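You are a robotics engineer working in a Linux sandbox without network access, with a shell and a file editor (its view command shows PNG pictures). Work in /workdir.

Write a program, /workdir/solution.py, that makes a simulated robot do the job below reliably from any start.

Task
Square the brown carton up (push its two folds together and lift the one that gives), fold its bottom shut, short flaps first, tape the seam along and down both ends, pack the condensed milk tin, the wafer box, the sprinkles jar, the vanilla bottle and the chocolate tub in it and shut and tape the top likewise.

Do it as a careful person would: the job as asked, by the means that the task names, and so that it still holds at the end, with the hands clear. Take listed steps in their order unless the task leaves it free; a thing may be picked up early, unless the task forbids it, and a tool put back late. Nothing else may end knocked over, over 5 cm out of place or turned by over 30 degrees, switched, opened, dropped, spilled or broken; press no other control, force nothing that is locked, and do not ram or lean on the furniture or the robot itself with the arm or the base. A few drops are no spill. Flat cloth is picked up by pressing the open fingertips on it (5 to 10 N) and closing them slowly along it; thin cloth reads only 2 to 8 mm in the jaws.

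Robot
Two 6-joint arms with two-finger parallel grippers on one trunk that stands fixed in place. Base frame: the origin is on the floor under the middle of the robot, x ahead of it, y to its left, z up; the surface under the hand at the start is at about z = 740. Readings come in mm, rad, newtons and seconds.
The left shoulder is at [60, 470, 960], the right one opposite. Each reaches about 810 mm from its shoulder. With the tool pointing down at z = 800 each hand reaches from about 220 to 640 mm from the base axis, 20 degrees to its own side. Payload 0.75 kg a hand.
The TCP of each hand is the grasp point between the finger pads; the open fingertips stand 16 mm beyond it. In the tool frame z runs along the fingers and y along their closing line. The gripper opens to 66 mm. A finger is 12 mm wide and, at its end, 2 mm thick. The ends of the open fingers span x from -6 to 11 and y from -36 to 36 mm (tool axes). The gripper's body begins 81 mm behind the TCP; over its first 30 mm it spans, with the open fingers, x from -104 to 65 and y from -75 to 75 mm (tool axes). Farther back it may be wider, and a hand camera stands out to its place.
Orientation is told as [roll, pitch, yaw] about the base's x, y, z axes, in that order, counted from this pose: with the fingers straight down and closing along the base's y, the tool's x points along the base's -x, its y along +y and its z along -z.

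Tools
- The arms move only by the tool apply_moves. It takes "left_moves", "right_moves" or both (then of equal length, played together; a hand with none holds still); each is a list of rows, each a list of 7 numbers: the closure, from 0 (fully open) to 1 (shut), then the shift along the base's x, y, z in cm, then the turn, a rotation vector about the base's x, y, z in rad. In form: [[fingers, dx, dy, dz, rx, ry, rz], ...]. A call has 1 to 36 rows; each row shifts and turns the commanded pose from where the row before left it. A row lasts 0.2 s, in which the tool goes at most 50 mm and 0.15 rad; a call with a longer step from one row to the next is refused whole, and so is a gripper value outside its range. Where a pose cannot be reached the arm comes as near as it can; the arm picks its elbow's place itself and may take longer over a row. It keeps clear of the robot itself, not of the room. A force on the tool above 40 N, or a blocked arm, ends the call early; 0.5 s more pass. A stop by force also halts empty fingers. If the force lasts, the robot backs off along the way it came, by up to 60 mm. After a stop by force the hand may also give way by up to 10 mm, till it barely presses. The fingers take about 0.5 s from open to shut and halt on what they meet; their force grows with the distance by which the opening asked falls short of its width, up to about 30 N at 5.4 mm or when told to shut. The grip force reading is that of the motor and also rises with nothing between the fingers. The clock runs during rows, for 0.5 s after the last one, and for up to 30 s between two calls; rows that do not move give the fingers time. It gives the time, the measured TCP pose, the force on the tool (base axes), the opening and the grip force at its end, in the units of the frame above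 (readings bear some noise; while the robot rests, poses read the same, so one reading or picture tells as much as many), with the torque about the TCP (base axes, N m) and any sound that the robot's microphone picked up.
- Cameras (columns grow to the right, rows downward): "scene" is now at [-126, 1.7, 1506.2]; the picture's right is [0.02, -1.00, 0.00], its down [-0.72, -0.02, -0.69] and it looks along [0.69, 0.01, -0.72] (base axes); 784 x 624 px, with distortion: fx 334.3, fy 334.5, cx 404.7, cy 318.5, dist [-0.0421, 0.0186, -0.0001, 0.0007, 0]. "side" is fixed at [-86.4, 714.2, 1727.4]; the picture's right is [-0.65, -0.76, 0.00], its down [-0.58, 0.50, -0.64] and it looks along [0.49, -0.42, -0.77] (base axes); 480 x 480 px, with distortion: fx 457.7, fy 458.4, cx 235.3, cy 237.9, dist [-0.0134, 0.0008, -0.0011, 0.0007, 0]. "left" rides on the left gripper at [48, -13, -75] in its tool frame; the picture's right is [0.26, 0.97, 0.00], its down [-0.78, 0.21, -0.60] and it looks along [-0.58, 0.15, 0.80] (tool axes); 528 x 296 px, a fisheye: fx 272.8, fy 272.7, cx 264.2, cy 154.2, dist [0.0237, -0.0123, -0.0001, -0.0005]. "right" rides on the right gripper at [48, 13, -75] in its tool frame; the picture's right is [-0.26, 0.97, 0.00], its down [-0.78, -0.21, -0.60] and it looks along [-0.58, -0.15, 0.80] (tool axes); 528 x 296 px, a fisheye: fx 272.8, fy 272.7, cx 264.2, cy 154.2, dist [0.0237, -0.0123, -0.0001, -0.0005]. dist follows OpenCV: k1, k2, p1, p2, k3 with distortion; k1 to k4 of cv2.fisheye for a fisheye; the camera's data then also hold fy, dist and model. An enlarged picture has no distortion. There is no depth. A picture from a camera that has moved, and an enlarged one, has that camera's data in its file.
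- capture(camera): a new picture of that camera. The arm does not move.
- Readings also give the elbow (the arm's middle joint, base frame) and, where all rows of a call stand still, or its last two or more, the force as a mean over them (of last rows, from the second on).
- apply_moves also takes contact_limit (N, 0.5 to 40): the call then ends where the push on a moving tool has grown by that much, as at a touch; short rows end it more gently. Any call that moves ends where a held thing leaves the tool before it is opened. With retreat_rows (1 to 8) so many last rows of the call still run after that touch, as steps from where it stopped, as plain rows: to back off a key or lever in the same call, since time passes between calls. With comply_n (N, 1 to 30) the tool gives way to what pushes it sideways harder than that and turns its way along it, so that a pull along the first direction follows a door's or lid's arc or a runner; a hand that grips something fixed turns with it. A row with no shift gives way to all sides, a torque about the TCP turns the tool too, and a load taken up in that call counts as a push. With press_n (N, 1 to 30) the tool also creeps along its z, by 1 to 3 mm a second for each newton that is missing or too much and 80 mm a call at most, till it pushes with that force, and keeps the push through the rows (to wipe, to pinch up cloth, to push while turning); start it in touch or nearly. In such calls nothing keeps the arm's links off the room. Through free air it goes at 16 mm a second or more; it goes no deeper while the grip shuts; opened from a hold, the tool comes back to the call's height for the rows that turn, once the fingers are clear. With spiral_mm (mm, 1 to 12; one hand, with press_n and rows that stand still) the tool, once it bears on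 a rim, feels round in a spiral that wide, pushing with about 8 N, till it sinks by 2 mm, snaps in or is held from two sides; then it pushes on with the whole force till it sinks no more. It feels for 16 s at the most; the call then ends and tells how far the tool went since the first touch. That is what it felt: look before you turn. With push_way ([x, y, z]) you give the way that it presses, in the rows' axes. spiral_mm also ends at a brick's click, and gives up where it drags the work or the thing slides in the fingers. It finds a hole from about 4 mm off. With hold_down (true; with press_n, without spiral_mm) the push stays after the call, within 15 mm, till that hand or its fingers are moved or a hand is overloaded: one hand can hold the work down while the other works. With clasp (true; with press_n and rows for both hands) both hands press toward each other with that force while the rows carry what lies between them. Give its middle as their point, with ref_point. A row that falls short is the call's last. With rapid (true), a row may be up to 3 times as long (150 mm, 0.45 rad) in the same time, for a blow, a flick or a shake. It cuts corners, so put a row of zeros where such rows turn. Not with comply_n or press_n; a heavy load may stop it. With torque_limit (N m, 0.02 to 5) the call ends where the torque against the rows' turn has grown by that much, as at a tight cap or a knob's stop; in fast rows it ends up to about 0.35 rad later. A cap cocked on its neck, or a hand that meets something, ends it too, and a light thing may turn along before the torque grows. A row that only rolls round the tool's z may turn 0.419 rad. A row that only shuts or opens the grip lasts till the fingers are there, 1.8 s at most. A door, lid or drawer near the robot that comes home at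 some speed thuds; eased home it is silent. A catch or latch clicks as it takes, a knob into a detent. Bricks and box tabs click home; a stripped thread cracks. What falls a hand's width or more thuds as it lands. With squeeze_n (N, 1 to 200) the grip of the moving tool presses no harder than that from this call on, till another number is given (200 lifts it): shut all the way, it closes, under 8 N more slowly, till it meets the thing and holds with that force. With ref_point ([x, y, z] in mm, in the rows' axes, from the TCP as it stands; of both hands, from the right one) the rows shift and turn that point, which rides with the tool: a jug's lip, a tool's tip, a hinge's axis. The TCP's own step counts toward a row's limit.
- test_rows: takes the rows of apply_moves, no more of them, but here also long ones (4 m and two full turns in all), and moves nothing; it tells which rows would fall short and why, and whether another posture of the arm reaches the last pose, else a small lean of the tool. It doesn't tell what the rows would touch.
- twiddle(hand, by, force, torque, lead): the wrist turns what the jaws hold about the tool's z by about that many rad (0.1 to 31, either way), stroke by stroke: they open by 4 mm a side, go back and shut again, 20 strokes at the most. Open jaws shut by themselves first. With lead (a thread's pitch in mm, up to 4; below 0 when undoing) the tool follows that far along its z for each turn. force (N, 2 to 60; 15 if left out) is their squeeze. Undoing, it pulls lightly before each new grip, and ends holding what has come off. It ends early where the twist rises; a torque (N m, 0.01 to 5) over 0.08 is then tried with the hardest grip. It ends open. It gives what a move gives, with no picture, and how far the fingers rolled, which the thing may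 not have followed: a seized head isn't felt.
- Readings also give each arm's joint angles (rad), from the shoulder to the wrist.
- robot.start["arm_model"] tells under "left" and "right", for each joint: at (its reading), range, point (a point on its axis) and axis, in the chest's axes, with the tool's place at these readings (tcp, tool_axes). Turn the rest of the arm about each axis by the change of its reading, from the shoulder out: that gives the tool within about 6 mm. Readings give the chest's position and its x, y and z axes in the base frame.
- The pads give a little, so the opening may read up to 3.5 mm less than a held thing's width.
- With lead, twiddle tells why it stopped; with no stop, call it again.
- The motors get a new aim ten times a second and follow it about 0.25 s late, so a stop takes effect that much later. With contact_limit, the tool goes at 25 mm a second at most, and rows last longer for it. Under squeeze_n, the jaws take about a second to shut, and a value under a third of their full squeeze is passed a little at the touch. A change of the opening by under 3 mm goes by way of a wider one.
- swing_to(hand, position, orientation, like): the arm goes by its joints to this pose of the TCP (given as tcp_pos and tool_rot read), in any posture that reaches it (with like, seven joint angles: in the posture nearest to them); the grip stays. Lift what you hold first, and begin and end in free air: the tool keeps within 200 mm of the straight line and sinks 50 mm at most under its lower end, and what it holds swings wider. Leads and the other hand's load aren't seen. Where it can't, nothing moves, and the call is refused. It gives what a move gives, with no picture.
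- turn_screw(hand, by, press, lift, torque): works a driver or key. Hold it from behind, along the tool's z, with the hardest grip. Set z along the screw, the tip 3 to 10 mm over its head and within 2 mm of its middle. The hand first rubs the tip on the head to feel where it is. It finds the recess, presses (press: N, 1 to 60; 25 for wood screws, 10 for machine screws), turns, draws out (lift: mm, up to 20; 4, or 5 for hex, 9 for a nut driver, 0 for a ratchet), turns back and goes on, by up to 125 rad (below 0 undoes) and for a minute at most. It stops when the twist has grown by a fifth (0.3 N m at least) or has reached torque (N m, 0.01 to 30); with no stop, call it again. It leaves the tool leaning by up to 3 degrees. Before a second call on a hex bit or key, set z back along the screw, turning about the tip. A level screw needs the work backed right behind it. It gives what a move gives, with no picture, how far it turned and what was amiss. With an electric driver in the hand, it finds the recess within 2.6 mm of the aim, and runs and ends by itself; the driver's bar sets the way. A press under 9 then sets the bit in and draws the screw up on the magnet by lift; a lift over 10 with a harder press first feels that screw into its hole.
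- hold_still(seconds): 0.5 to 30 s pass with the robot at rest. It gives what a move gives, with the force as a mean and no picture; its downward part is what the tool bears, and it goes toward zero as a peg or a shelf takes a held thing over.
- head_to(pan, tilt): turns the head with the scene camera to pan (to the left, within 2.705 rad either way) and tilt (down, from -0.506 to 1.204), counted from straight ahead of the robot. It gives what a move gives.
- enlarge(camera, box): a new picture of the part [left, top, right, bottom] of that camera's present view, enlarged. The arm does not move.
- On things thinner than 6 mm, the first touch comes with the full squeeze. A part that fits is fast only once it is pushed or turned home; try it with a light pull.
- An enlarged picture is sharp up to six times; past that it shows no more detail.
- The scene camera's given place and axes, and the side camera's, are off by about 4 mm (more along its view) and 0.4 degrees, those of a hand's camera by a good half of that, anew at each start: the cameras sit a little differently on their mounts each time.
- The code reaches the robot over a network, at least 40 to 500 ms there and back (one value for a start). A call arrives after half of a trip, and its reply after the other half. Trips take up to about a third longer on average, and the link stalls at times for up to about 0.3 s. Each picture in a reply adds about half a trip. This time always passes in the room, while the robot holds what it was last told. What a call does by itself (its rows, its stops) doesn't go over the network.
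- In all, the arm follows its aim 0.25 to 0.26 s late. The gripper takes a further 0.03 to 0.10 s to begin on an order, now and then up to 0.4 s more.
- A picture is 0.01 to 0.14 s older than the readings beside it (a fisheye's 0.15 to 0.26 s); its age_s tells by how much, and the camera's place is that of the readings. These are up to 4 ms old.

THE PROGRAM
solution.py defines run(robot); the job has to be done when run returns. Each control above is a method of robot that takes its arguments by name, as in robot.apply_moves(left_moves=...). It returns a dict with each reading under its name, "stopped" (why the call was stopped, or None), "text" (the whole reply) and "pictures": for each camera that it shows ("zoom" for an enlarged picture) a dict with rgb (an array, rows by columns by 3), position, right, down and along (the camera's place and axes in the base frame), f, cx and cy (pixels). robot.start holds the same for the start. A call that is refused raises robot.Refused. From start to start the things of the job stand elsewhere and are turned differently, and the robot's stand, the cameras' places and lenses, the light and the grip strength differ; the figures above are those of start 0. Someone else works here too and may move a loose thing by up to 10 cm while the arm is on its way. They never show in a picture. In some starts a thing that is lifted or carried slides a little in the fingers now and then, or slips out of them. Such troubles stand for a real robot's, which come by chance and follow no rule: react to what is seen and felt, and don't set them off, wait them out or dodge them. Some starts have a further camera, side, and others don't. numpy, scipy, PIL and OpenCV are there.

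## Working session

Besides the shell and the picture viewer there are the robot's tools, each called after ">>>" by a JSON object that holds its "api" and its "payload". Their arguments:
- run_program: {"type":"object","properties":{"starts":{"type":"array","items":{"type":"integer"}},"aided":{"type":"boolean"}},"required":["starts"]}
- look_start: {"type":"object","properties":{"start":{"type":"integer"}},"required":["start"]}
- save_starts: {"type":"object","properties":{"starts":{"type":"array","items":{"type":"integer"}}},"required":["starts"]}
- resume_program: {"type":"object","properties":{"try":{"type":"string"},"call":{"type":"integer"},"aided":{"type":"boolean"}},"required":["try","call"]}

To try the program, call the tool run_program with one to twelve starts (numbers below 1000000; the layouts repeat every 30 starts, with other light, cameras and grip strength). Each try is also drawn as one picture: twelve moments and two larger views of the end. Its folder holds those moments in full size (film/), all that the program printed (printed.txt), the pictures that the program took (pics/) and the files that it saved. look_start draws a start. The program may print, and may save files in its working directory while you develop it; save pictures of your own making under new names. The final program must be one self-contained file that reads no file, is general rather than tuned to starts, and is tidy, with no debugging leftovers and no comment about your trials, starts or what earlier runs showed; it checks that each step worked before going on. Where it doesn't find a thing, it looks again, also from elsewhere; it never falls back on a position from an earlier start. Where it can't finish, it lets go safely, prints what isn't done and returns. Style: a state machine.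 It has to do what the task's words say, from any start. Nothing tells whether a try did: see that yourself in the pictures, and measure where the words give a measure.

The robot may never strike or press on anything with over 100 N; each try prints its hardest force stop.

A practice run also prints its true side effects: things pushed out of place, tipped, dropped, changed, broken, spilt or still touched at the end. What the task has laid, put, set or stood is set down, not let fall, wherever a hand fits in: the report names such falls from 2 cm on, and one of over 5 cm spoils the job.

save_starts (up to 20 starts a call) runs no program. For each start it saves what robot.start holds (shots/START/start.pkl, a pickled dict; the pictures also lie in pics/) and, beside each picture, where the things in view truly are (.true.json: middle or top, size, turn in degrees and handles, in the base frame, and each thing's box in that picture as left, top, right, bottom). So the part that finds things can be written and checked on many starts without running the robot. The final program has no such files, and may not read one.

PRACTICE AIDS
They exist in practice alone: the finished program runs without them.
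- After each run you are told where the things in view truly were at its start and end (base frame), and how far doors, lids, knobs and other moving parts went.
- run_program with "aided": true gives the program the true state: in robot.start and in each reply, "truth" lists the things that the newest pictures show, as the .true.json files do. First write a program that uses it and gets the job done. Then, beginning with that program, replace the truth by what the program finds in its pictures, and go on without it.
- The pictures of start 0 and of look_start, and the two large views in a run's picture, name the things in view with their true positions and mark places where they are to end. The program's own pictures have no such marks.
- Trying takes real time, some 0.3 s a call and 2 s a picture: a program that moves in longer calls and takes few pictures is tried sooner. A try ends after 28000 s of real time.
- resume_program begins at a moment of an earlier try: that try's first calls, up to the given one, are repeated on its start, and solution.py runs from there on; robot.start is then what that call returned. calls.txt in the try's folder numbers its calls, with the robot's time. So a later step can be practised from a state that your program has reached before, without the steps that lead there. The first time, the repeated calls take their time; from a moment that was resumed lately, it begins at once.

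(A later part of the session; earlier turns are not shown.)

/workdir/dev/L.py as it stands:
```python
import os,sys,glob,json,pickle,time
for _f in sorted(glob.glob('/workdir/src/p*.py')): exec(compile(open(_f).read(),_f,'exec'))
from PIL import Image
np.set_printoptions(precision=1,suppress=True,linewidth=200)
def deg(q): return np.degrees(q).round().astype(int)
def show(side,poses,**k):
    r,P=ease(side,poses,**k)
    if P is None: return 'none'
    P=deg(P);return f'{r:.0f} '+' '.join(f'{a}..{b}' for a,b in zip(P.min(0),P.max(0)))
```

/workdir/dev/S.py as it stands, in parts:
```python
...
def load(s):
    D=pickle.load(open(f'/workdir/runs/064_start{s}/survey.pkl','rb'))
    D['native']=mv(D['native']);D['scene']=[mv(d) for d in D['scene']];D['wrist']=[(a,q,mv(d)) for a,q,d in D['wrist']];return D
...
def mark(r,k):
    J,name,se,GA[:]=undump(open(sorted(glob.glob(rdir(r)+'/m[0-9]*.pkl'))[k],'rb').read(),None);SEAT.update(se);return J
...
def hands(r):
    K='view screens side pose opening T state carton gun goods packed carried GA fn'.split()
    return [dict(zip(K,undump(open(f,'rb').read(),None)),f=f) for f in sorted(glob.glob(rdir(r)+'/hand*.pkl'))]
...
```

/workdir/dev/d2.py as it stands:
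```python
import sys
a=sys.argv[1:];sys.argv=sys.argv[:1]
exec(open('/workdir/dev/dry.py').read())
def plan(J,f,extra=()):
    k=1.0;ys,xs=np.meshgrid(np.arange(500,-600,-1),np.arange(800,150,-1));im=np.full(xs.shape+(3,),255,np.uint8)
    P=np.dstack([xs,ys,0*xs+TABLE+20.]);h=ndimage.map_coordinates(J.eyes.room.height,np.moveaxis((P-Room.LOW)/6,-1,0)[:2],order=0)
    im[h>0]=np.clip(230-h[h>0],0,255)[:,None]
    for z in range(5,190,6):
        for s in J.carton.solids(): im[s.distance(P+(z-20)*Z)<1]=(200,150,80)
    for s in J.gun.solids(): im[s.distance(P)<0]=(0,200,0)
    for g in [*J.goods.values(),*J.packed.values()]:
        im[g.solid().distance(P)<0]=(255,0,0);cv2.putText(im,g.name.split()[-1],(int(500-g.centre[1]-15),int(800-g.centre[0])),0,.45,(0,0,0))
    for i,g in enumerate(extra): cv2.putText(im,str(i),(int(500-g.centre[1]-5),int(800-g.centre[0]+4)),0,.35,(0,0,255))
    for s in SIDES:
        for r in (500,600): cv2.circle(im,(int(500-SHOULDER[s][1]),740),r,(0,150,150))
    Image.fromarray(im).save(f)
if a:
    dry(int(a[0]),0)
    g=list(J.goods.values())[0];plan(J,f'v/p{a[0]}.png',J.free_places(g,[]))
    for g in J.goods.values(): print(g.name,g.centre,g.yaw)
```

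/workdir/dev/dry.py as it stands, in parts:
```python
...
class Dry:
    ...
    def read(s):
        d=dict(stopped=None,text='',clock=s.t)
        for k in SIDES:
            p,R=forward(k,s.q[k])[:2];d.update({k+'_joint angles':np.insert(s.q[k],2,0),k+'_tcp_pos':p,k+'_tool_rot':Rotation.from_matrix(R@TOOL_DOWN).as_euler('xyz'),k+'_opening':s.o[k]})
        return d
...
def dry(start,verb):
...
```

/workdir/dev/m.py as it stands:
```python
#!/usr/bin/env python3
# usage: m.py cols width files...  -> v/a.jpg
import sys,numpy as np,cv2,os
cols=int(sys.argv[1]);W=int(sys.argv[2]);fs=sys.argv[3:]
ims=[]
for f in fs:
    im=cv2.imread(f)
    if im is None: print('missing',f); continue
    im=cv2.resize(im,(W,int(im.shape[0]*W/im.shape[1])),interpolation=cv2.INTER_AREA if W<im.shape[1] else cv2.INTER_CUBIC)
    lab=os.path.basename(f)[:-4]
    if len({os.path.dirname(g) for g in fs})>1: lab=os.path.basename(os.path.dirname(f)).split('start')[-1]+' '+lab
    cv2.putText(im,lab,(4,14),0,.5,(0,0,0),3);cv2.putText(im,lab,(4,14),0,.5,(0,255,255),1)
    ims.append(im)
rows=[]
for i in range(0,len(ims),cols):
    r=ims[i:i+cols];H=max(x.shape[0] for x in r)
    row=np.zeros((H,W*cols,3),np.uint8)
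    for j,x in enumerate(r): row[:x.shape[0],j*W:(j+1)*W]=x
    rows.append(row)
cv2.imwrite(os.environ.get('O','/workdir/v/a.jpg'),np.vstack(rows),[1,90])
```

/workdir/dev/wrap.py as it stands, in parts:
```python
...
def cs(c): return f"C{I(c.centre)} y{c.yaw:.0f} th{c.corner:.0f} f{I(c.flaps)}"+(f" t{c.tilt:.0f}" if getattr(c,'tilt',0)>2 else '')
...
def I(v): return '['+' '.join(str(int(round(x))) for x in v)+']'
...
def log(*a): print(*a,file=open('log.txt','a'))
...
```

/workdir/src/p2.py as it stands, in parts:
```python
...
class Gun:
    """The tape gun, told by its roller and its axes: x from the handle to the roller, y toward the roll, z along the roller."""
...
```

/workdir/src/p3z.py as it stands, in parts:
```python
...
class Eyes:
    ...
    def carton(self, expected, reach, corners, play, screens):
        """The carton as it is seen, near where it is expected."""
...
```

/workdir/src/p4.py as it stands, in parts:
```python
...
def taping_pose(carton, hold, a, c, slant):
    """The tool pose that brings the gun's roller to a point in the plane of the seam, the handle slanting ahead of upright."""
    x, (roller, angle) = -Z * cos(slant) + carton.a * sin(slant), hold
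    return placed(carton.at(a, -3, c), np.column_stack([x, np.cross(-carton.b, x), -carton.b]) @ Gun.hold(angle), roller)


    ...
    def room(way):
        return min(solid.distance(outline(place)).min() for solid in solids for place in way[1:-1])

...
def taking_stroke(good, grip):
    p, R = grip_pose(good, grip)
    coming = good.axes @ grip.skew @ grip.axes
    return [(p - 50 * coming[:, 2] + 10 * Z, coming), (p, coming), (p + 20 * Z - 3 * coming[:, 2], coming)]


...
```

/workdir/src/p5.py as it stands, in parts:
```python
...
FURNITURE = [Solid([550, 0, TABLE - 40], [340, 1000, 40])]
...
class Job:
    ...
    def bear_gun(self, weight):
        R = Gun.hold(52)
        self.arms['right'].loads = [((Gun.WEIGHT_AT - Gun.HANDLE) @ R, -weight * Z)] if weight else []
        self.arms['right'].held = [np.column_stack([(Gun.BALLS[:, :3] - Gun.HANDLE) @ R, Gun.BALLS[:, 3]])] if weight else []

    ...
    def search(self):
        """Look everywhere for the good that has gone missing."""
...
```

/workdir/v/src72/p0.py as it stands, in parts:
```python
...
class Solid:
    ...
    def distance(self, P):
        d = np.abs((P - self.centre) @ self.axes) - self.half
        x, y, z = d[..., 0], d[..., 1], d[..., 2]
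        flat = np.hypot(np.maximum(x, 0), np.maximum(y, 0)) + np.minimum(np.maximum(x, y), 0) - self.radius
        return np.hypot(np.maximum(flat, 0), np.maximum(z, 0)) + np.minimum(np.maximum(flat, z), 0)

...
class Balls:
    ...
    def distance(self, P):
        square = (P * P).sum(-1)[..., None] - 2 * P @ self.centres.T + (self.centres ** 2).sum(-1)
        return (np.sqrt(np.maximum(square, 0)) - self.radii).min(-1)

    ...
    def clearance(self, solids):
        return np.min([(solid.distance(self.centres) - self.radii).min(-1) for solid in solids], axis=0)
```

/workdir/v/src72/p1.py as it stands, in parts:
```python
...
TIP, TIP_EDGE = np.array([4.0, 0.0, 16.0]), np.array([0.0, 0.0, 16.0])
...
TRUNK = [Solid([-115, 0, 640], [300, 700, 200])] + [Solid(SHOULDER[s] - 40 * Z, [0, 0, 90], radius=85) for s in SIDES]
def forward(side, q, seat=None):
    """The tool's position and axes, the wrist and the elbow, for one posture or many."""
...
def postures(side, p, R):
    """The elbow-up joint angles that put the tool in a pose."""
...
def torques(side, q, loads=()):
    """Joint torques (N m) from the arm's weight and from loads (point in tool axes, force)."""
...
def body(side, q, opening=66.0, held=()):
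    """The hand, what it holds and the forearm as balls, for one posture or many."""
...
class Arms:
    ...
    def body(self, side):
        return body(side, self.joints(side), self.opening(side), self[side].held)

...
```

```bash
cd /workdir && cat src/p1.py
```

```text
# ---------------------------------------------------------------- the arms

SHOULDER = {'left': np.array([60.0, 470.0, 960.0]), 'right': np.array([60.0, -470.0, 960.0])}
MIRROR = {'left': np.array([-1, 1, 1, -1, 1, -1.0]), 'right': np.ones(6)}
UPPER, FORE, HAND, CRANK = np.hypot(300, 60), 300.0, 200.0, np.arctan2(60, 300)
LOW = np.array([-3.054, -1.815, CRANK + 0.1, -3.054, -1.832, -3.054])
HIGH = np.array([3.054, 1.221, 3.106, 3.054, 2.199, 3.054])

# How each shoulder sits on the trunk, as a shift and a tilt: as the robot takes it, and as the calibration finds it.
NOMINAL = np.zeros(3), np.eye(3)
SEAT = dict.fromkeys(SIDES, NOMINAL)

# How far each joint trails its command: by give (rad per N m) and by friction (rad, and rad per N m).
GIVE = np.array([0.0, 3.0, 1.7, 10.0, 6.0, 14.0]) * 1e-3
DRAG = np.array([3.0, 7.5, 7.0, 4.0, 5.0, 4.5]) * 1e-3
DRAG_BY_LOAD = np.array([0.0, 1.75, 0.7, 0.0, 0.0, 0.0]) * 1e-3

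# The hand as balls (x, y, z, radius) in tool axes; a finger's y counts from its pad.
TIP, TIP_EDGE = np.array([4.0, 0.0, 16.0]), np.array([0.0, 0.0, 16.0])
PALM = np.array([[x, y, -88, 21] for x in (-16, 15) for y in (-58, -29, 0, 29, 58)]
                + [[-90, 0, -116, 30], [-52, 0, -112, 20], [0, 0, -135, 38], [0, 0, -190, 35]], float)
FINGER = np.array([[-11, 15, -48, 14], [16, 15, -48, 14], [-5, 10, -24, 9], [13, 10, -24, 9],
                   [0, 5, -6, 6], [10, 5, -6, 6], [2, 2, 8, 4], [8, 2, 8, 4], [5, 1, 14, 2]], float)
LENS = {'left': np.array([55.0, -14, -84, 14]), 'right': np.array([55.0, 14, -84, 14])}
TRUNK = [Solid([-115, 0, 640], [300, 700, 200])] + [Solid(SHOULDER[s] - 40 * Z, [0, 0, 90], radius=85) for s in SIDES]


def forward(side, q, seat=None):
    """The tool's position and axes, the wrist and the elbow, for one posture or many."""
    q = np.moveaxis(np.degrees(q) * MIRROR[side], -1, 0)
    shift, tilt = seat or SEAT[side]
    R = tilt @ turn(Z, q[0]) @ turn(Y, q[1])
    elbow = SHOULDER[side] + shift + R @ [60, 0, 300]
    R = R @ turn(Y, q[2])
    wrist = elbow + FORE * R[..., 2]
    R = R @ turn(Z, q[3]) @ turn(Y, q[4]) @ turn(Z, q[5])
    return wrist + HAND * R[..., 2], R, wrist, elbow


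def margin(q):
    return np.minimum(q - LOW, HIGH - q).min(-1)


def postures(side, p, R):
    """The elbow-up joint angles that put the tool in a pose."""
    shift, seat = SEAT[side]
    w, R = (p - HAND * R[:, 2] - SHOULDER[side] - shift) @ seat, seat.T @ R
    if norm(w) > UPPER + FORE - 1:
        return []
    bend = np.arccos((w @ w - UPPER ** 2 - FORE ** 2) / (2 * UPPER * FORE))
    tilt = np.arctan2(np.hypot(w[0], w[1]), w[2]) - np.arctan2(FORE * np.sin(bend), UPPER + FORE * np.cos(bend))
    arm = [np.arctan2(w[1], w[0]), tilt - CRANK, bend + CRANK]
    M = (turn(Z, bearing(w)) @ turn(Y, np.degrees(tilt + bend))).T @ R
    found = [np.array(arm + [np.arctan2(s * M[1, 2], s * M[0, 2]), s * np.arccos(np.clip(M[2, 2], -1, 1)),
                             np.arctan2(s * M[2, 1], -s * M[2, 0])]) * MIRROR[side] for s in (1, -1)]
    return [q for q in found if margin(q) > 0]


def posture(side, p, R, near):
    return min(postures(side, p, R), key=lambda q: np.abs(q - near).sum(), default=None)


def torques(side, q, loads=()):
    """Joint torques (N m) from the arm's weight and from loads (point in tool axes, force)."""
    m = MIRROR[side]
    p, R, wrist, elbow = forward(side, q)
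    shoulder, pitch, fore = SHOULDER[side], turn(Z, np.degrees(q[0] * m[0])) @ Y, unit(wrist - elbow)
    axes = np.array([Z, pitch, pitch, fore, turn(fore, np.degrees(q[3] * m[3])) @ pitch, R[:, 2]]) * m[:, None]
    points = np.array([shoulder, shoulder, elbow, wrist, wrist, wrist])
    forces = [(wrist + R @ [-10, 0, 90], -8.8 * Z, 6), ((wrist + elbow) / 2, -8.8 * Z, 3), (0.3 * shoulder + 0.7 * elbow, -7.8 * Z, 2)]
    tau = np.zeros(6)
    for point, force, n in forces + [(p + R @ point, force, 6) for point, force in loads]:
        tau[:n] += (np.cross(point - points[:n], force) * axes[:n]).sum(1) / 1000
    return tau


def hand_balls(side, opening):
    fingers = FINGER + [0, opening / 2, 0, 0]
    return np.vstack([PALM, LENS[side], fingers, fingers * [1, -1, 1, 1]])


def body(side, q, opening=66.0, held=()):
    """The hand, what it holds and the forearm as balls, for one posture or many."""
    p, R, wrist, elbow = forward(side, q)
    local = np.vstack([hand_balls(side, opening), *held])
    hand = p[..., None, :] + local[:, :3] @ np.swapaxes(R, -1, -2)
    fore = wrist[..., None, :] + np.linspace(0.15, 1, 7)[:, None] * (elbow - wrist)[..., None, :]
    return Balls(np.concatenate([hand, fore], -2), np.r_[local[:, 3], [35] * 7])


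def trace(side, poses, q):
    """The postures along a stroke that begins in posture q; None if the arm cannot follow it."""
    path = [q]
    for a, b in zip(poses, poses[1:]):
        n = count(a, b, 40, 14)
        for k in range(1, n + 1):
            q = posture(side, *blend(a, b, k / n), path[-1])
            if q is None or np.abs(q - path[-1]).max() > 1.0:
                return None
            path.append(q)


def ease(side, poses, solids=(), opening=66.0, held=()):
    """The room in mm (a radian of joint travel counts as 100) that the best postures leave along a stroke, and those postures."""
    best = -np.inf, None
    for q in postures(side, *poses[0][:2]):
        path = trace(side, poses, q)
        if path is not None:
            room = min(100 * margin(path).min(), 100 * (np.abs(path[:, 4]).min() - 0.12),
                       body(side, path, opening, held).clearance(TRUNK + list(solids)).min())
            if room > best[0]:
                best = room, path
            if room > 10:
                break
    return best


def easiest(side, strokes):
    """The first of some strokes that leaves an arm room enough, or else the one that leaves the most."""
    return max(strokes, key=lambda stroke: min(ease(side, stroke)[0], 10))


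def glide(a, b, n):
    """n postures from a to b. The forearm and the hand roll only while the wrist is bent."""
    path = np.linspace(a, b, n)
    pace = np.clip((np.abs(path[1:, 4] + path[:-1, 4]) / 2 - 0.15) / 0.35, 0.01, 1)
    path[1:, 3::2] = a[3::2] + np.outer(np.cumsum(pace) / pace.sum(), (b - a)[3::2])
    return path


def placed(point, R, spot=TIP):
    """The tool pose that brings a spot of the hand to a point."""
    return point - R @ spot, R


class Arm:
    """One arm: its calibration, what it bears, its goal and the command that leads there."""

    def __init__(self, side):
        self.side, SEAT[side] = side, NOMINAL
        self.offset = np.zeros(6)
        self.way = np.zeros(6)
        self.loads, self.held = [], []
        self.grip = 0.0
        self.q = self.command = None

    def calibrate(self, offset, seat):
        self.q, self.offset, SEAT[self.side] = self.q + offset - self.offset, offset, seat

    def steer(self, q):
        """The pose to command so that the soft joints come to stand at the true angles q."""
        self.way = np.clip(self.way + (q - self.q) / 0.004, -1, 1)
        tau = torques(self.side, q, self.loads)
        lag = GIVE * tau - self.way * (DRAG + DRAG_BY_LOAD * np.abs(tau))
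        self.q = q
        return forward(self.side, q - self.offset - lag, NOMINAL)[:2]

    def row(self, p, R, grip):
        """The row that takes the command to this pose."""
        shift, spin = np.round((p - self.command[0]) / 10, 2), np.round(rotvec(R @ self.command[1].T), 3)
        self.command, self.grip = (self.command[0] + 10 * shift, rotation(spin) @ self.command[1]), grip
        return [float(grip), *shift.tolist(), *spin.tolist()]

    def press(self, force):
        """From the next move on, bear down with the fingertips."""
        self.loads = [(TIP, force * Z)] if force else []


class Arms:
    """Both arms, moved through true tool poses."""

    def __init__(self, robot):
        self.robot = robot
        self.last = robot.start
        self.heard = ''  #D
        self.arm = {side: Arm(side) for side in SIDES}
        for side in SIDES:
            self.adopt(side)

    def __getitem__(self, side):
        return self.arm[side]

    def joints(self, side):
        return np.delete(self.last[side + '_joint angles'], 2) + self[side].offset

    def pose(self, side):
        return forward(side, self.joints(side))[:2]

    def goal(self, side):
        return forward(side, self[side].q)[:2]

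    def opening(self, side):
        return self.last[side + '_opening']

    def body(self, side):
        return body(side, self.joints(side), self.opening(side), self[side].held)

    def adopt(self, side):
        """Take the measured pose for the commanded one."""
        R = Rotation.from_euler('xyz', self.last[side + '_tool_rot']).as_matrix() @ TOOL_DOWN
        self[side].command, self[side].q = (np.array(self.last[side + '_tcp_pos'], float), R), self.joints(side)

    def swing(self, side, q):
        """Go to a posture by an absolute command, which the relative rows then count from; tells whether the robot did."""
        arm, before = self[side], self[side].q
        p, R = arm.steer(q)
        rpy = Rotation.from_matrix(R @ TOOL_DOWN).as_euler('xyz')
        try:
            self.last = self.robot.swing_to(hand=side, position=p.tolist(), orientation=rpy.tolist(),
                                            like=np.insert(q - arm.offset, 2, 0).tolist())
        except self.robot.Refused:
            print('   refused', side)  #D
            arm.q = before
            return False
        arm.command = p, R
        if self.last['stopped']:
            raise Trouble(self.last['stopped'])
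        return True

    def settle(self):
        """Give both arms a known command that keeps them where they are."""
        for side in SIDES:
            self.adopt(side)
            with contextlib.suppress(Trouble):
                self.swing(side, np.clip(self[side].q, LOW + 0.05, HIGH - 0.05))

    def play(self, frames, rest=0, **options):
        """Run through frames, each a dict of (posture, closure) by side."""
        sides = list(frames[0])
        steps = [{s: (*self[s].command, self[s].grip) for s in sides}]
        for frame in frames:
            old, new = steps[-1], {s: (*self[s].steer(q), grip) for s, (q, grip) in frame.items()}
            n = max(count(old[s], new[s], 49, 8.4) for s in sides)
            steps += [{s: (*blend(old[s], new[s], (k + 1) / n), new[s][2]) for s in sides} for k in range(n)]
        steps += [steps[-1]] * rest
        for first in range(1, len(steps), 36):
            rows = {s + '_moves': [self[s].row(*step[s]) for step in steps[first:first + 36]] for s in sides}
            self.last = self.robot.apply_moves(**rows, **options)
            lines = self.last['text'].split('\n')
            self.heard += ' '.join(line for line in lines if 'heard' in line)  #D
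            why = self.last['stopped'] or next((line for line in lines if 'out of reach' in line), None)
            if why:
                print('   why', why[60:330])  #D
                raise Trouble(why)
        for s in sides:
            if np.abs(self.joints(s) - self[s].q).max() > 1:
                self[s].q = self.joints(s)

    def move(self, left=None, right=None, speed=150.0, spin=35.0, rest=0, **options):
        """Go straight through way points (position, axes[, closure]) of one hand or, in step, of both. None keeps a part as it is."""
        paths = {s: w if isinstance(w, list) else [w] for s, w in zip(SIDES, (left, right)) if w is not None}
        frames = [{s: (self[s].q, self[s].grip) for s in paths}]
        for i in range(max(map(len, paths.values()))):
            legs = {}
            for s, path in paths.items():
                a, w = forward(s, frames[-1][s][0]), path[min(i, len(path) - 1)]
                b = a[0] if w[0] is None else np.asarray(w[0], float), a[1] if w[1] is None else w[1]
                legs[s] = a, b, w[2] if len(w) > 2 else frames[-1][s][1]
            n = max(count(a, b, 0.2 * speed, 0.2 * spin) for a, b, _ in legs.values())
            for k in range(1, n + 1):
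                frames.append({s: (posture(s, *blend(a, b, k / n), frames[-1][s][0]), grip) for s, (a, b, grip) in legs.items()})
                for s in paths:
                    if frames[-1][s][0] is None or np.abs(frames[-1][s][0] - frames[-2][s][0]).max() > 2:
                        raise Trouble(f'the {s} hand cannot reach {np.round(legs[s][1][0])}')
        self.play(frames[1:], rest, **options)

    def shift(self, left=None, right=None, **options):
        self.move(**{s: (self.goal(s)[0] + by, None) for s, by in zip(SIDES, (left, right)) if by is not None}, **options)

    def route(self, side, start, goal, solids, safe=22.0):
        """Postures between which the arm can go straight in joint space without touching anything."""
        held = self[side].held
        nodes = [start, goal]
        for q in (start, goal):
            p, R = forward(side, q)[:2]
            inward = unit((SHOULDER[side] - p) * LEVEL)
            aside = 60 * Z + 45 * heading(np.arange(0, 360, 60))
            for step in (50 * Z, 130 * Z + 30 * inward, -60 * R[:, 2], 100 * Z - 100 * R[:, 2], 150 * Z + 150 * inward, *aside):
                nodes.append(posture(side, p + step, R, q))
        spread = np.random.default_rng(0).uniform(-1, 1, (80, 6)) * [0.6, 0.5, 0.5, 0.4, 0.5, 0.5] - [0, 0.4, 0, 0, 0, 0]
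        nodes += [q for q in np.linspace(start, goal, 80) + spread if margin(q) > 0.06 and abs(q[4]) > 0.4]
        nodes = np.array([q for q in nodes if q is not None])
        centres = body(side, nodes, 66, held).centres[:, ::4]
        length = norm(centres[:, None] - centres).max(-1) + 40 * norm(nodes[:, None] - nodes) + 30
        opening = max(self.opening(side), 66 * (1 - self[side].grip))

        def room(path):
            balls = body(side, path, opening, held)
            return np.array([balls.clearance([solid]) for solid in solids]), balls.centres[:, ::4]

        def clear(path):
            have, where = room(path)
            allowed = [at_ends[:, k, None] - 2 + 0.1 * np.maximum(norm(where - centres[k]).max(-1) - 30, 0) for k in (0, 1)]
            return (have >= np.minimum(np.minimum(*allowed), safe)).all(0)

        at_ends = room(nodes[:2])[0]
        length[:, ~clear(nodes)] = np.inf
        checked = set()
        for _ in range(400):
            before = dijkstra(length, indices=0, return_predecessors=True)[1]
            if before[1] < 0:
                break
            way = [1]
            while way[0]:
                way.insert(0, before[way[0]])
            for i, j in zip(way, way[1:]):
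                if (i, j) not in checked and not clear(glide(nodes[i], nodes[j], int(length[i, j] / 15))).all():
                    length[i, j] = length[j, i] = np.inf
                    break
                checked.add((i, j))
            else:
                return nodes[way]
        if safe > 3:
            return self.route(side, start, goal, solids, safe / 3)
        raise Blocked(f'the {side} arm finds no free way')

    def travel(self, side, goal, solids, grip=None, speed=260.0):
        """Take one arm to a posture through free air; where the wrist passes through straight, it swings by its joints."""
        arm = self[side]
        way = self.route(side, arm.q, goal, TRUNK + list(solids) + [self.body(OTHER[side])])
        track = []
        for a, b in zip(way, way[1:]):
            n = max(count(forward(side, a), forward(side, b), 0.17 * speed, 7.4), int(np.abs(b - a).max() / 0.2) + 1)
            track += list(glide(a, b, n + 1)[1:])
        grip = arm.grip if grip is None else grip
        frames = [{side: (q, max(grip, arm.grip))} for q in track[:-1]] + [{side: (goal, grip)}]
        while frames:
            bends = np.array([frame[side][0][4] for frame in frames]) * np.sign(arm.q[4])
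            if bends.min() >= 0:
                return self.play(frames)
            across = np.argmax(bends < 0)
            before = max(np.flatnonzero(bends[:across] > 0.2) + 1, default=0)
            after = across + min(np.flatnonzero(np.abs(bends[across:]) > 0.2), default=len(frames) - 1 - across)
            if before:
                self.play(frames[:before])
            if not self.swing(side, frames[after][side][0]):
                self.play(frames[before:after + 1])
                if np.abs(self.joints(side) - frames[after][side][0]).max() > 0.5:
                    raise Trouble(f'the {side} wrist did not turn over')
            frames = frames[after:]
```

```bash
cd /workdir && cat > dev/t1.py <<'E'
exec(open('/workdir/dev/S.py').read())
for k in (44,49,56):
    J=mark('73_17',k);print(cs(J.carton));J.bear_gun(3.7)
    for key in [(140,10,-40),(135,-48,-42),(122,-48,-42),(95,-48,-42),(95,-4,-42),(118,0,-40)]:
        for hold in (J.hold,):
            P=taping_pose(J.carton,hold,*key);q=postures('right',*P)
            q=[x for x in q if x[4]<0] or q
            B=body('right',q[0],22,J.arms['right'].held)
            print(key,I(P[0]),I(np.degrees(q[0])),'room',int(B.clearance([J.eyes.room])),'table',int(B.clearance(FURNITURE)),'trunk',int(B.clearance(TRUNK)),'wrist',I(forward('right',q[0])[2]))
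E
python3 dev/t1.py; python3 dev/m.py 2 700 runs/073_start17/a00_trouble.jpg runs/073_start17/a01_trouble.jpg
```

```text
C[407 -166 797] y-42 th90 f[90 85 90 88]
(140, 10, -40) [620 -360 986] [-5 46 47 -127 -90 140] room 33 table 87 trunk 169 wrist [613 -519 1107]
(135, -48, -42) [619 -359 923] [-5 49 54 -126 -86 133] room 9 table 29 trunk 169 wrist [616 -521 1040]
(122, -48, -42) [609 -351 923] [-4 46 59 -125 -84 131] room 15 table 29 trunk 169 wrist [606 -513 1040]
(95, -48, -42) [589 -333 923] [-3 42 68 -125 -80 129] room 32 table 29 trunk 170 wrist [586 -495 1040]
(95, -4, -42) [589 -333 967] [-3 39 64 -125 -84 134] room 52 table 73 trunk 170 wrist [586 -495 1084]
(118, 0, -40) [603 -345 976] [-4 41 58 -127 -86 136] room 41 table 77 trunk 170 wrist [597 -504 1097]
C[407 -166 797] y-41 th90 f[90 85 92 85]
(140, 10, -40) [623 -357 986] [-5 48 43 -127 -92 141] room 30 table 87 trunk 169 wrist [620 -516 1107]
(135, -48, -42) [623 -356 923] [-5 51 50 -126 -87 134] room 6 table 29 trunk 170 wrist [622 -518 1040]
(122, -48, -42) [613 -348 923] [-4 48 56 -126 -85 132] room 12 table 29 trunk 169 wrist [612 -510 1040]
(95, -48, -42) [592 -330 923] [-2 43 65 -125 -81 129] room 30 table 29 trunk 169 wrist [592 -492 1040]
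(95, -4, -42) [592 -330 967] [-2 40 62 -126 -85 135] room 50 table 73 trunk 170 wrist [592 -492 1084]
(118, 0, -40) [607 -342 976] [-3 42 55 -127 -87 137] room 39 table 77 trunk 169 wrist [603 -502 1097]
C[399 -182 797] y-48 th90 f[85 85 92 88]
(140, 10, -40) [591 -396 986] [-9 35 66 -127 -84 134] room 59 table 87 trunk 172 wrist [569 -554 1107]
(135, -48, -42) [591 -395 923] [-9 40 71 -125 -80 127] room 34 table 29 trunk 170 wrist [571 -556 1040]
(122, -48, -42) [582 -386 923] [-9 38 75 -124 -78 126] room 42 table 29 trunk 171 wrist [562 -547 1040]
(95, -48, -42) [564 -366 923] [-7 34 82 -123 -75 124] room 56 table 29 trunk 173 wrist [544 -527 1040]
(95, -4, -42) [564 -366 967] [-7 31 79 -124 -79 130] room 75 table 73 trunk 175 wrist [544 -527 1084]
(118, 0, -40) [576 -380 976] [-8 32 74 -126 -80 131] room 68 table 77 trunk 174 wrist [554 -538 1097]
```

View /workdir/v/a.jpg

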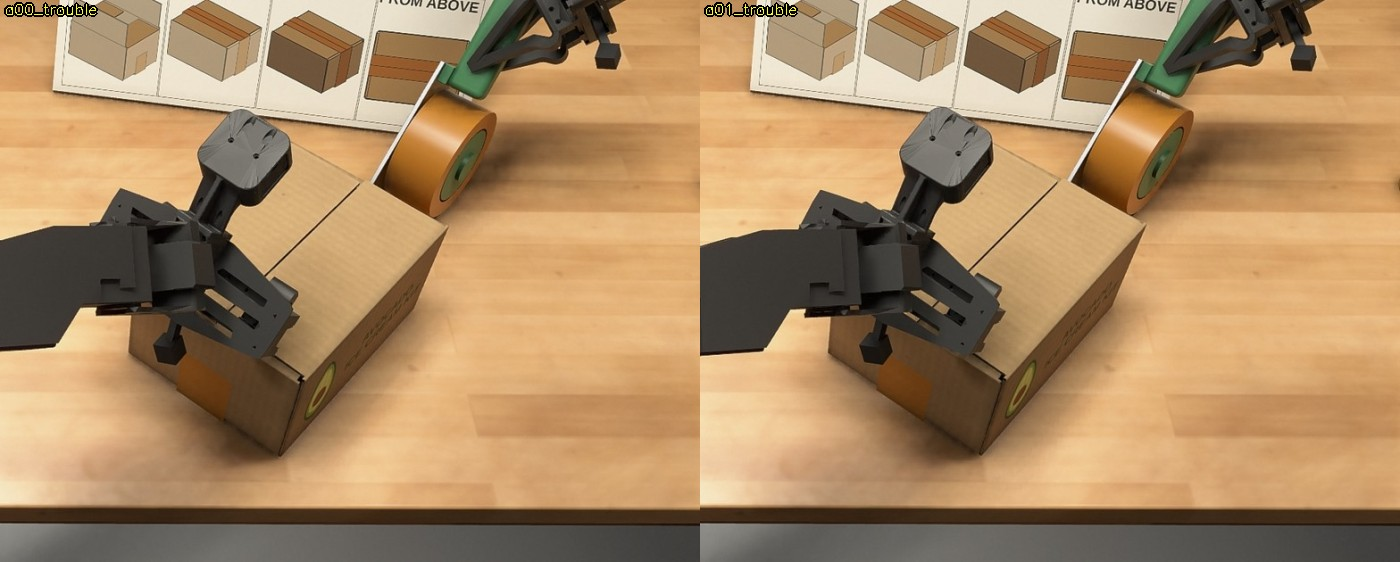

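```bash
cd /workdir && cat > dev/t1.py <<'E'
import sys
exec(open('/workdir/dev/d2.py').read())
J=mark('73_17',45);J.bear_gun(3.7);print(J.hold,Gun.hold(52)@J.hold[0]+Gun.HANDLE)
plan(J,'v/a.png');im=np.array(Image.open('v/a.png'))
P=taping_pose(J.carton,J.hold,122,-48,-42);q=[x for x in postures('right',*P) if x[4]<0][0];print(np.degrees(q),P[0])
B=body('right',q,22,J.arms['right'].held)
for c,r in zip(B.centres,B.radii):
    cv2.circle(im,(int(500-c[1]),int(800-c[0])),int(r),(0,0,255))
d=J.eyes.room.distance(B.centres)-B.radii
for k in np.argsort(d)[:5]: print(k,I(B.centres[k]),B.radii[k],d[k])
Image.fromarray(im).save('v/a.png')
E
python3 dev/t1.py; grep -n why runs/073_start17/printed.txt | cut -c1-300; ls runs/073_start17/film; python3 -c "
import json;d=json.load(open('/workdir/shots/17/pics/000_scene.true.json'));
for t in (d if isinstance(d,list) else d['things']): print(t['name'],t.get('centre') or t.get('top'),t.get('size'),t.get('yaw'))" | grep -v carton
```

```text
(array([105.1,  35.2, 159.8]), np.float64(56.232498845827095)) [  0.6  -1.2 -15.5]
[  -4.    49.2   51.9 -128.6  -88.6  135. ] [ 609.8 -352.7  923.3]
35 [577 -332 843] 58.0 20.751251220703125
10 [690 -410 1032] 30.0 41.153778076171875
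37 [659 -388 990] 20.0 53.46790313720703
36 [634 -370 957] 20.0 58.89579772949219
24 [635 -399 940] 14.0 61.39552307128906
55:   hold 0.45 [  0.6  -1.2 -15.5] 56 gun@[2 -2 -4] r0   why anded pose is now the measured one
63:   hold 0.45 [ -0.1  -0.9 -16.8] 56 gun@[3 -1 -5] r0   why anded pose is now the measured one
00_0s.png
01_38s.png
02_88s.png
03_142s.png
04_230s.png
05_321s.png
06_500s.png
07_691s.png
08_857s.png
09_1005s.png
10_1244s.png
11_1455s.png
condensed milk tin [461.0, 13.0, 773.0] [54.0, 54.0, 66.0] -84.0
wafer box [566.0, 155.0, 780.0] [70.0, 36.0, 80.0] 56.0
sprinkles jar [320.0, 12.0, 777.0] [44.0, 44.0, 75.0] 4.0
vanilla bottle [521.0, 78.0, 781.0] [34.0, 34.0, 82.0] 102.0
chocolate tub [370.0, 81.0, 767.0] [47.0, 47.0, 54.0] 178.0
avocado wedge [332.0, 206.0, 756.0] [25.0, 50.0, 24.0] -84.0
coil spring [423.0, 176.0, 762.0] [15.0, 15.0, 20.0] -90.0
blue tasting dish [332.0, 235.0, 744.0] [126.0, 70.0, 9.0] -90.0
crank paddle [460.0, 256.0, 800.0] [100.0, 83.0, 97.0] 0.0
avocado cube [332.0, 264.0, 756.0] [25.0, 30.0, 24.0] -96.0
lock knob [477.0, 176.0, 761.0] [24.0, 24.0, 18.0] -90.0
oak peg board [450.0, 228.0, 757.0] [150.0, 100.0, 34.0] -90.0
```

View /workdir/v/a.png

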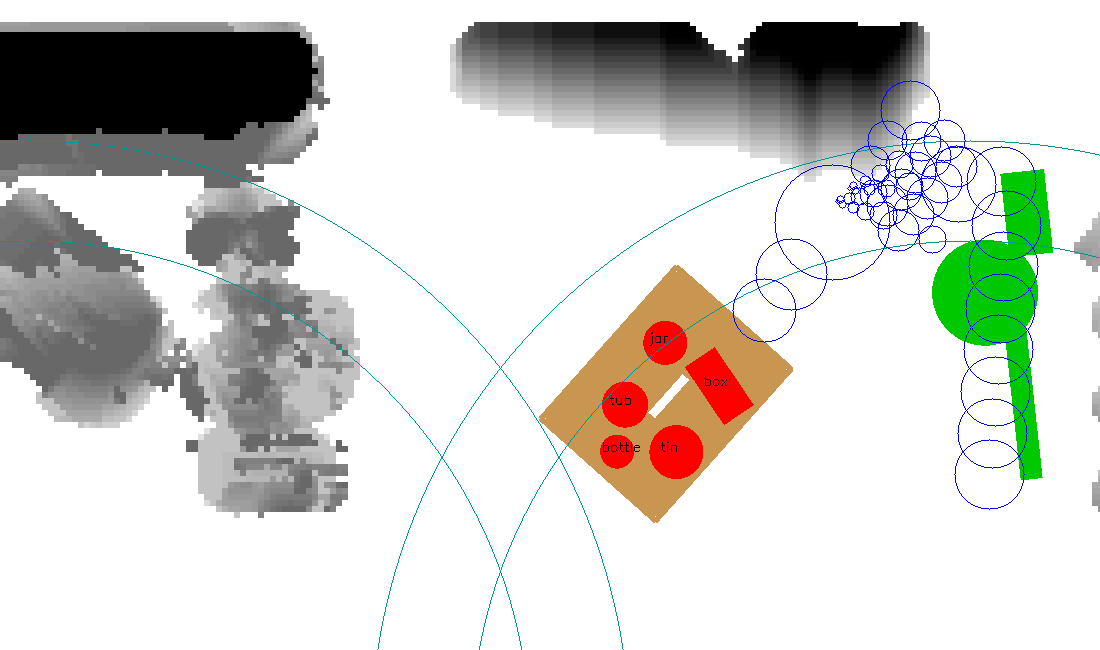

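```bash
cd /workdir && cat > dev/t1.py <<'E'
exec(open('/workdir/dev/S.py').read())
import re
for d in sorted(glob.glob('runs/07[123]_*')):
    r=d[6:8]+'_'+d.split('start')[1];ms=sorted(glob.glob(d+'/m[0-9]*.pkl'));L=open(d+'/log.txt').read().split('\n');o=[]
    for k,f in enumerate(ms[:-1]):
        if re.search(r'm\d+_tape_\d',f):
            J=mark(r,k+1)
            if not J.hold: continue
            t0,t1=[float(x[:-4].split('_')[-1]) for x in ms[k:k+2]]
            ez=[re.search(r'r:e\[.*? (\S+)\]',l).group(1) for l in L if ' tape r:' in l and t0<float(l.split()[0])<t1+1][-2:]
            q=[x for x in postures('right',*taping_pose(J.carton,J.hold,135,-48,-42)) if x[4]<0][0]
            w=(Gun.WEIGHT_AT-Gun.HANDLE)@Gun.hold(52)
            o.append(f"t{t0:.0f} y{J.carton.yaw:.0f} tau{torques('right',q,[(w,-3.7*Z)])[1]:.2f} {','.join(ez)}")
    print(r,' | '.join(o))
E
python3 dev/t1.py; grep -n -i -E 'warm|hot|heat|overload|weak' runs/073_start17/*.txt | head
```

```text
71_1 t300 y-45 tau11.65 1,-2 | t1053 y-44 tau11.71 3,-1
71_18 t311 y-46 tau11.29 4,-3 | t1004 y-42 tau11.77 2,-1
71_21 t308 y-49 tau10.64 1,-2 | t1066 y-46 tau11.07 1,-3
71_23 
71_29 t327 y-46 tau11.42 3,-2 | t929 y-46 tau11.44 3,-2
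71_4 t305 y-47 tau11.29 2,-3 | t917 y-45 tau11.58 1,0
71_9 t303 y-48 tau10.84 1,-1 | t846 y-45 tau11.60 3,-1
72_10 t285 y-47 tau11.25 3,-1 | t379 y-47 tau11.38 3,-3 | t501 y-47 tau11.43 2,-1 | t610 y-47 tau11.47 3,-2 | t717 y-47 tau11.55 2,-2
72_11 t260 y-48 tau11.38 3,-3 | t872 y-46 tau11.59 3,-3
72_12 t315 y-47 tau11.19 1,-1 | t408 y-47 tau11.24 1,-2 | t512 y-47 tau11.40 2,-1
72_23 t363 y-48 tau10.92 1,-1 | t475 y-48 tau11.00 2,-1
72_3 t302 y-48 tau11.17 5,-1 | t925 y-47 tau11.35 2,-2
72_5 t299 y-47 tau11.41 3,-2 | t407 y-46 tau11.24 0,-60
72_6 t322 y-46 tau11.30 1,-4 | t415 y-46 tau11.42 2,-2
72_7 t304 y-46 tau11.52 2,-2 | t937 y-45 tau11.51 3,-2 | t1047 y-45 tau11.65 4,-2 | t1156 y-45 tau11.72 3,-1
73_14 
73_16 t315 y-49 tau10.47 4,-1
73_17 t392 y-48 tau11.28 2,-2 | t1029 y-42 tau12.13 -15,-92 | t1124 y-41 tau12.18 -19,-96 | t1240 y-48 tau11.28 0,0 | t1363 y-48 tau11.13 3,-1
73_19 t305 y-48 tau11.12 -1,0 | t938 y-44 tau11.77 1,-1
73_20 t351 y-46 tau11.41 2,-1
73_22 t361 y-47 tau11.40 3,-1 | t1012 y-44 tau11.81 2,-2
73_24 t313 y-46 tau11.08 3,-2 | t1162 y-44 tau11.41 2,-2
73_25 t352 y-46 tau11.18 3,-1 | t1044 y-45 tau11.23 3,-2
```

```bash
cd /workdir; cat dev/dry.py; cat dev/par; grep -hE '[lr]:e\[\S+ \S+ -(9|[1-9][0-9])\]' runs/07[123]*/log.txt | cut -c1-70 | head -40
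```

```text
exec(open('/workdir/dev/S.py').read())
GIVE*=0;DRAG*=0;DRAG_BY_LOAD*=0
class Dry:
    class Refused(Exception):pass
    def __init__(s):
        s.q={k:postures(k,REST[k]+50,TOOL_DOWN)[0] for k in SIDES};s.o={k:66 for k in SIDES};s.t=0;s.start=s.read()
    def read(s):
        d=dict(stopped=None,text='',clock=s.t)
        for k in SIDES:
            p,R=forward(k,s.q[k])[:2];d.update({k+'_joint angles':np.insert(s.q[k],2,0),k+'_tcp_pos':p,k+'_tool_rot':Rotation.from_matrix(R@TOOL_DOWN).as_euler('xyz'),k+'_opening':s.o[k]})
        return d
    def swing_to(s,hand,position,orientation,like): s.q[hand]=np.delete(like,2);return s.read()
M={};W={}
def play(A,frames,rest=0,**o):
    r=A.robot;r.t+=.2*(len(frames)+rest)+.8
    for f in frames:
        for k,(q,g) in f.items():
            M['jump']=min(M.get('jump',0),-np.degrees(np.abs(q-r.q[k]).max()));r.q[k]=A[k].q=q;A[k].grip=g;r.o[k]=66*(1-g)
            if g==1:
                p=forward(k,q)[0]
                for x in J.goods.values():
                    if norm(x.centre-p)<40: A[k].w=x.kind.width
                if J.gun and norm(J.gun.at(Gun.HANDLE)-p)<9: A[k].w=22
                r.o[k]=getattr(A[k],'w',0) or 2.5*(NAME=='stand')
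            else: A[k].w=0
        b={k:body(k,r.q[k],r.o[k],A[k].held) for k in SIDES}
        v=dict(hands=b['left'].clearance([b['right']]),trunk=min(x.clearance(TRUNK) for x in b.values()),lim=min(np.degrees(margin(q)) for q in r.q.values()))
        if J.goods and NAME not in('pack','make_room','fetch'): v['goods']=min(x.clearance([g.solid() for g in J.goods.values()]) for x in b.values())
        if J.carton: v['room']=min(x.clearance([J.eyes.room]) for x in b.values())
        if sys._getframe(1).f_code.co_name=='move': v['sing']=min(np.degrees(abs(r.q[k][4])) for k in f)
        for k in v:
            if v[k]<M.get(k,999): M[k]=v[k];W[k]=f"{sys._getframe(2).f_lineno}:{[id(x) for x in frames].index(id(f))}/{len(frames)}"
    A.last=r.read();A.heard='rip'
    if NAME=='square' and 'push' in open('/workdir/src/p5.py').readlines()[sys._getframe(2).f_lineno-1]: A.last['right_joint angles'][0]-=.06
Arms.play=play;Eyes.in_hand=lambda *a:True;Eyes.held_gun=lambda s,a:HOLD or J.hold;HOLD=None;Eyes.tape_from_head=Eyes.tape_from_hand=lambda *a:True;Eyes.in_carton=lambda s,g:g
def dry(start,verb):
    global J,NAME
    def sv(s,shots): s.room=pickle.load(open(f'/workdir/v/room{start}.pkl','rb'));f=pickle.load(open(f'/workdir/v/f{start}.pkl','rb'));return f[0].moved(f[0].pose) if hasattr(f[0],'pose') else Carton(f[0].centre,f[0].axes,f[0].corner),f[1],{n:Good(n,g.centre,g.axes) for n,g in f[2].items()}
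    Eyes.survey=sv;Eyes.aim=Eyes.shot=lambda *a:0;Eyes.carton=lambda s,e,*a:e.folded({2:90,3:90}) if NAME in('put_gun_back','hold_long_flaps') else e;Eyes.goods=Eyes.gun_at_hand=Eyes.gun=lambda s,g,*a:g;Eyes.at_hand=lambda s,a,g:g
    J=Job(Dry());state=J.survey;out=[];T0=time.time()
    globals()['print']=lambda *a,**k:out.append(f'{a[1][0]}-{a[2].split()[-1]}{a[3]}') if 'take' in a[0] else 0
    try:
      for _ in range(46):
        if not state: break
        NAME=state.__name__;M.clear();t0=time.time();state=state()
        w=[f'{k}{v:.0f}'+f'@{W.get(k)}'*verb for k,v in M.items() if (v<(12 if k!='jump' else -20) if verb else k in('room','goods','trunk','hands') and v<2 and 'gun' not in NAME or k=='sing' and v<12 or k=='lim' and v<2.5)]
        if w or verb: out.append(NAME+(f' t{J.arms.robot.t:.0f} cpu{time.time()-t0:.0f} '*verb)+'('+' '.join(w)+')'+'\n'*verb)
        if NAME=='flip': out.append('|')
    except Trouble as e: out.append(f'FAIL {NAME} {e}')
    del globals()['print'];print(start,*out,f't{J.arms.robot.t:.0f} cpu{time.time()-T0:.0f}',flush=True)
if __name__=='__main__':
    for s in sys.argv[1:]: dry(int(s),len(sys.argv)==2)
#!/bin/bash
export OMP_NUM_THREADS=1; python3 $1 1 2 4 8 9 13 > /tmp/a 2>&1 & python3 $1 15 18 19 21 23 29 >/tmp/b 2>&1; wait; cat /tmp/a /tmp/b | sed 's/\[ */[/g; s/  */ /g' | tail -${2:-40}
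839 pack r:e[-2 4 -16] o0 C[396 -171 797] y-46 th93 f[-61 -48 -58 -61]
411 tape r:e[-107 -71 -60] o0 C[417 -179 871] y-47 th87 f[90 90 90 90]
160 make_room l:e[-2 -2 -10] o66  box[1 11 0]t0
155 make_room l:e[-1 4 -11] o53  tin@[-1 0 -3]t1
1045 tape r:e[0 0 -15] o22 C[403 -169 797] y-42 th92 f[90 90 90 90] bo
1047 tape r:e[-5 -6 -92] o23 C[403 -169 797] y-42 th92 f[90 90 90 90] 
1053 recover r:e[0 -1 -9] o22 C[403 -169 797] y-42 th92 f[88 88 41 41]
1140 tape r:e[0 -1 -19] o22 C[404 -171 797] y-42 th92 f[90 90 90 90] t
1141 tape r:e[-4 -7 -96] o23 C[404 -171 797] y-42 th92 f[90 90 90 90] 
698 pack r:e[2 -5 -9] o66 C[408 -132 798] y-47 th93 f[-61 -58 -59 -62]
699 pack r:e[1 -5 -9] o43 C[408 -132 798] y-47 th93 f[-61 -58 -59 -62]
```

```bash
cd /workdir && python3 - <<'E'
s=open('dev/dry.py').read()
s=s.replace("        if J.goods and NAME not in","""        for k in f:
            w=[((Gun.WEIGHT_AT-Gun.HANDLE)@Gun.hold(52),-3.7*Z)] if A[k].held and not J.carried else [(TIP,-1*Z)] if A[k].held else A[k].loads
            v['tau'+k[0]]=10*(12-abs(torques(k,r.q[k],w)[1]))
        if J.goods and NAME not in""")
s=s.replace("or k=='lim' and v<2.5)]","or k=='lim' and v<2.5 or 'tau' in k and v<7)]")
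open('dev/dry.py','w').write(s)
E
dev/par dev/dry.py; grep -B2 -A2 -hE '^(155|160) make_room l:e' runs/073_start{16,24,20,19,14,22,25}/log.txt | grep -B2 -A2 -E ' -1[01]\]' | cut -c1-90
```

```text
1 l-jar0 l-tin0 | l-tin0 r-tin15 l-box15 pack(taul3) r-box10 pack(taur5) l-jar0 r-jar10 pack(taur6) l-bottle0 r-bottle10 pack(taur5) l-tub15 pack(taul7) r-tub5 pack(taur6) tape(taur6) t741 cpu9
2 l-bottle22 make_room(taul5) l-tin0 | r-bottle5 l-tin0 r-tin5 l-jar0 r-jar10 l-tub22 pack(taul5) r-tub5 l-box15 pack(room-4) r-box0 tape(taur6 room-8) t745 cpu26
4 l-jar0 l-box5 | r-jar10 l-tin40 pack(taul1) r-tin15 l-box5 r-box10 pack(taur6) l-bottle0 r-bottle10 l-tub30 pack(taul7) r-tub5 pack(taur6) tape(taur6) t745 cpu10
8 | r-tin10 l-box5 r-box0 l-jar0 r-jar10 l-bottle0 r-bottle10 l-tub10 pack(taul7) r-tub5 tape(taur6) t725 cpu8
9 l-tin0 l-bottle0 | r-tin5 l-box15 pack(taul4) r-box0 l-jar0 r-jar10 l-bottle0 r-bottle10 l-tub0 r-tub5 tape(taur6) t752 cpu9
13 l-bottle0 | r-bottle10 pack(taur5) l-box40 pack(taul3) r-box10 l-jar0 r-jar10 pack(taur7) l-tin0 r-tin10 l-tub0 r-tub5 tape(taur6) tape_seam(taur7) t703 cpu39
15 l-bottle0 l-tin5 make_room(taul6) | r-tin5 r-bottle15 l-box0 r-box10 pack(taur5) l-jar0 r-jar10 l-tub22 pack(taul3) r-tub5 tape(taur6) t697 cpu8
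18 l-bottle0 l-box40 make_room(taul2) | r-bottle5 l-tin0 r-tin5 l-box30 pack(taul4) r-box10 pack(taur5) l-jar5 r-jar10 l-tub0 r-tub5 tape(taur6) t735 cpu9
19 r-tin0 l-bottle5 make_room(taul6) tape(lim1) | r-tin5 r-bottle10 pack(taur6) l-box10 pack(taul6) r-box0 l-jar22 pack(taul5) r-jar10 l-tub0 r-tub5 tape(taur6) t714 cpu7
21 l-box0 flip(room-5) | r-box10 pack(taur5) l-tin0 r-tin5 l-jar0 r-jar10 l-bottle0 r-bottle10 l-tub50 r-tub5 tape(taur6 room-3) t739 cpu9
23 r-jar0 r-box30 make_room(taur4) l-tin0 l-bottle0 | r-jar10 pack(lim1) l-tin0 r-tin5 l-box30 pack(taul3) r-box5 l-bottle0 r-bottle10 l-tub30 pack(taul6) r-tub5 tape(taur6) t809 cpu26
29 r-bottle22 make_room(taur7) l-jar0 | r-bottle5 pack(taur7) l-tin0 r-tin5 l-box30 pack(taul1) r-box0 l-jar0 r-jar10 l-tub0 r-tub5 tape(taur6 room-8) t740 cpu9
155 make_room l:e[1 -1 2] o36  box@[-5 4 -6]t3
158 make_room l:e[-2 -1 -8] o36  box@[-6 4 -5]t2
160 make_room l:e[-2 -2 -10] o66  box[1 11 0]t0
161 make_room l:e[2 0 1] o66  box[1 11 0]t0
164 make_room l:e[3 0 1] o66  box[1 11 0]t0
```

```bash
cd /workdir && python3 -c "
import json;d=json.load(open('/workdir/shots/17/pics/000_scene.true.json'));
for t in (d if isinstance(d,list) else d['things']):
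  if 'tin' in t['name']: print(t)"; grep -n 'ease(' src/*.py | grep -v release | cut -c1-170; grep -B2 -A3 -E '^155 make_room l:e\[-1 4 -11' runs/07*/log.txt | cut -c1-120; cat > dev/t1.py <<'E'
exec(open('/workdir/dev/S.py').read())
import re
for d in sorted(glob.glob('runs/073_*')):
    r=d[6:8]+'_'+d.split('start')[1];o=[]
    for h in hands(r):
        if h['fn']=='in_hand':
            g,gr=h['carried'];q=postures(h['side'],*h['pose'])
            if q: o.append(f"{g.name.split()[-1]} {abs(torques(h['side'],q[0])[1]):.1f} {h['pose'][0][2]-taking_stroke(g,gr)[2][0][2]:.0f}")
    print(r,' | '.join(o))
E
python3 dev/t1.py
```

```text
{'name': 'condensed milk tin', 'centre': [461.0, 13.0, 773.0], 'size': [54.0, 54.0, 66.0], 'yaw': -84.0, 'tilt': 0, 'foot_top_z': [740.0, 806.0], 'box': [378, 297, 402, 333]}
{'name': 'blue tasting dish', 'centre': [332.0, 235.0, 744.0], 'size': [126.0, 70.0, 9.0], 'yaw': -90.0, 'tilt': 0, 'foot_top_z': [740.0, 749.0], 'box': [259, 356, 320, 386]}
src/p1.py:106:def ease(side, poses, solids=(), opening=66.0, held=()):
src/p1.py:123:    return max(strokes, key=lambda stroke: min(ease(side, stroke)[0], 10))
src/p4.py:155:            if ease(side, strokes[side])[0] > 15:
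src/p5.py:53:        path = ease(side, stroke)[1]
src/p5.py:65:        paths = {side: ease(side, strokes[side])[1] for side in SIDES}
src/p5.py:123:            path = ease('left', strokes['left'])[1]
src/p5.py:500:                    found.append((min(ease(side, stroke, solids, grip.opening)[0], 20), grip))
src/p5.py:519:            if ease('right', setting_stroke(place, grip, 150))[0] > 10:
src/p5.py:546:                if stroke and ease(side, stroke, solids, grip.opening)[0] > max(self.leeway + 2, 2):
runs/073_start17/log.txt-151 make_room l:e[1 0 -2] o53  tin@[0 1 -4]t0
runs/073_start17/log.txt-153 make_room l:e[1 -1 1] o53  tin@[0 2 -3]t0
runs/073_start17/log.txt:155 make_room l:e[-1 4 -11] o53  tin@[-1 0 -3]t1
runs/073_start17/log.txt-156 make_room l:e[-1 3 -8] o53  tin@[0 0 -3]t1
runs/073_start17/log.txt-157 make_room l:e[0 2 -3] o53  tin@[-1 0 -3]t0
runs/073_start17/log.txt-159 make_room l:e[0 3 -5] o66  tin[-19 55 0]t0
73_14 
73_16 
73_17 
73_19 
73_20 
73_22 
73_24 
73_25 
```

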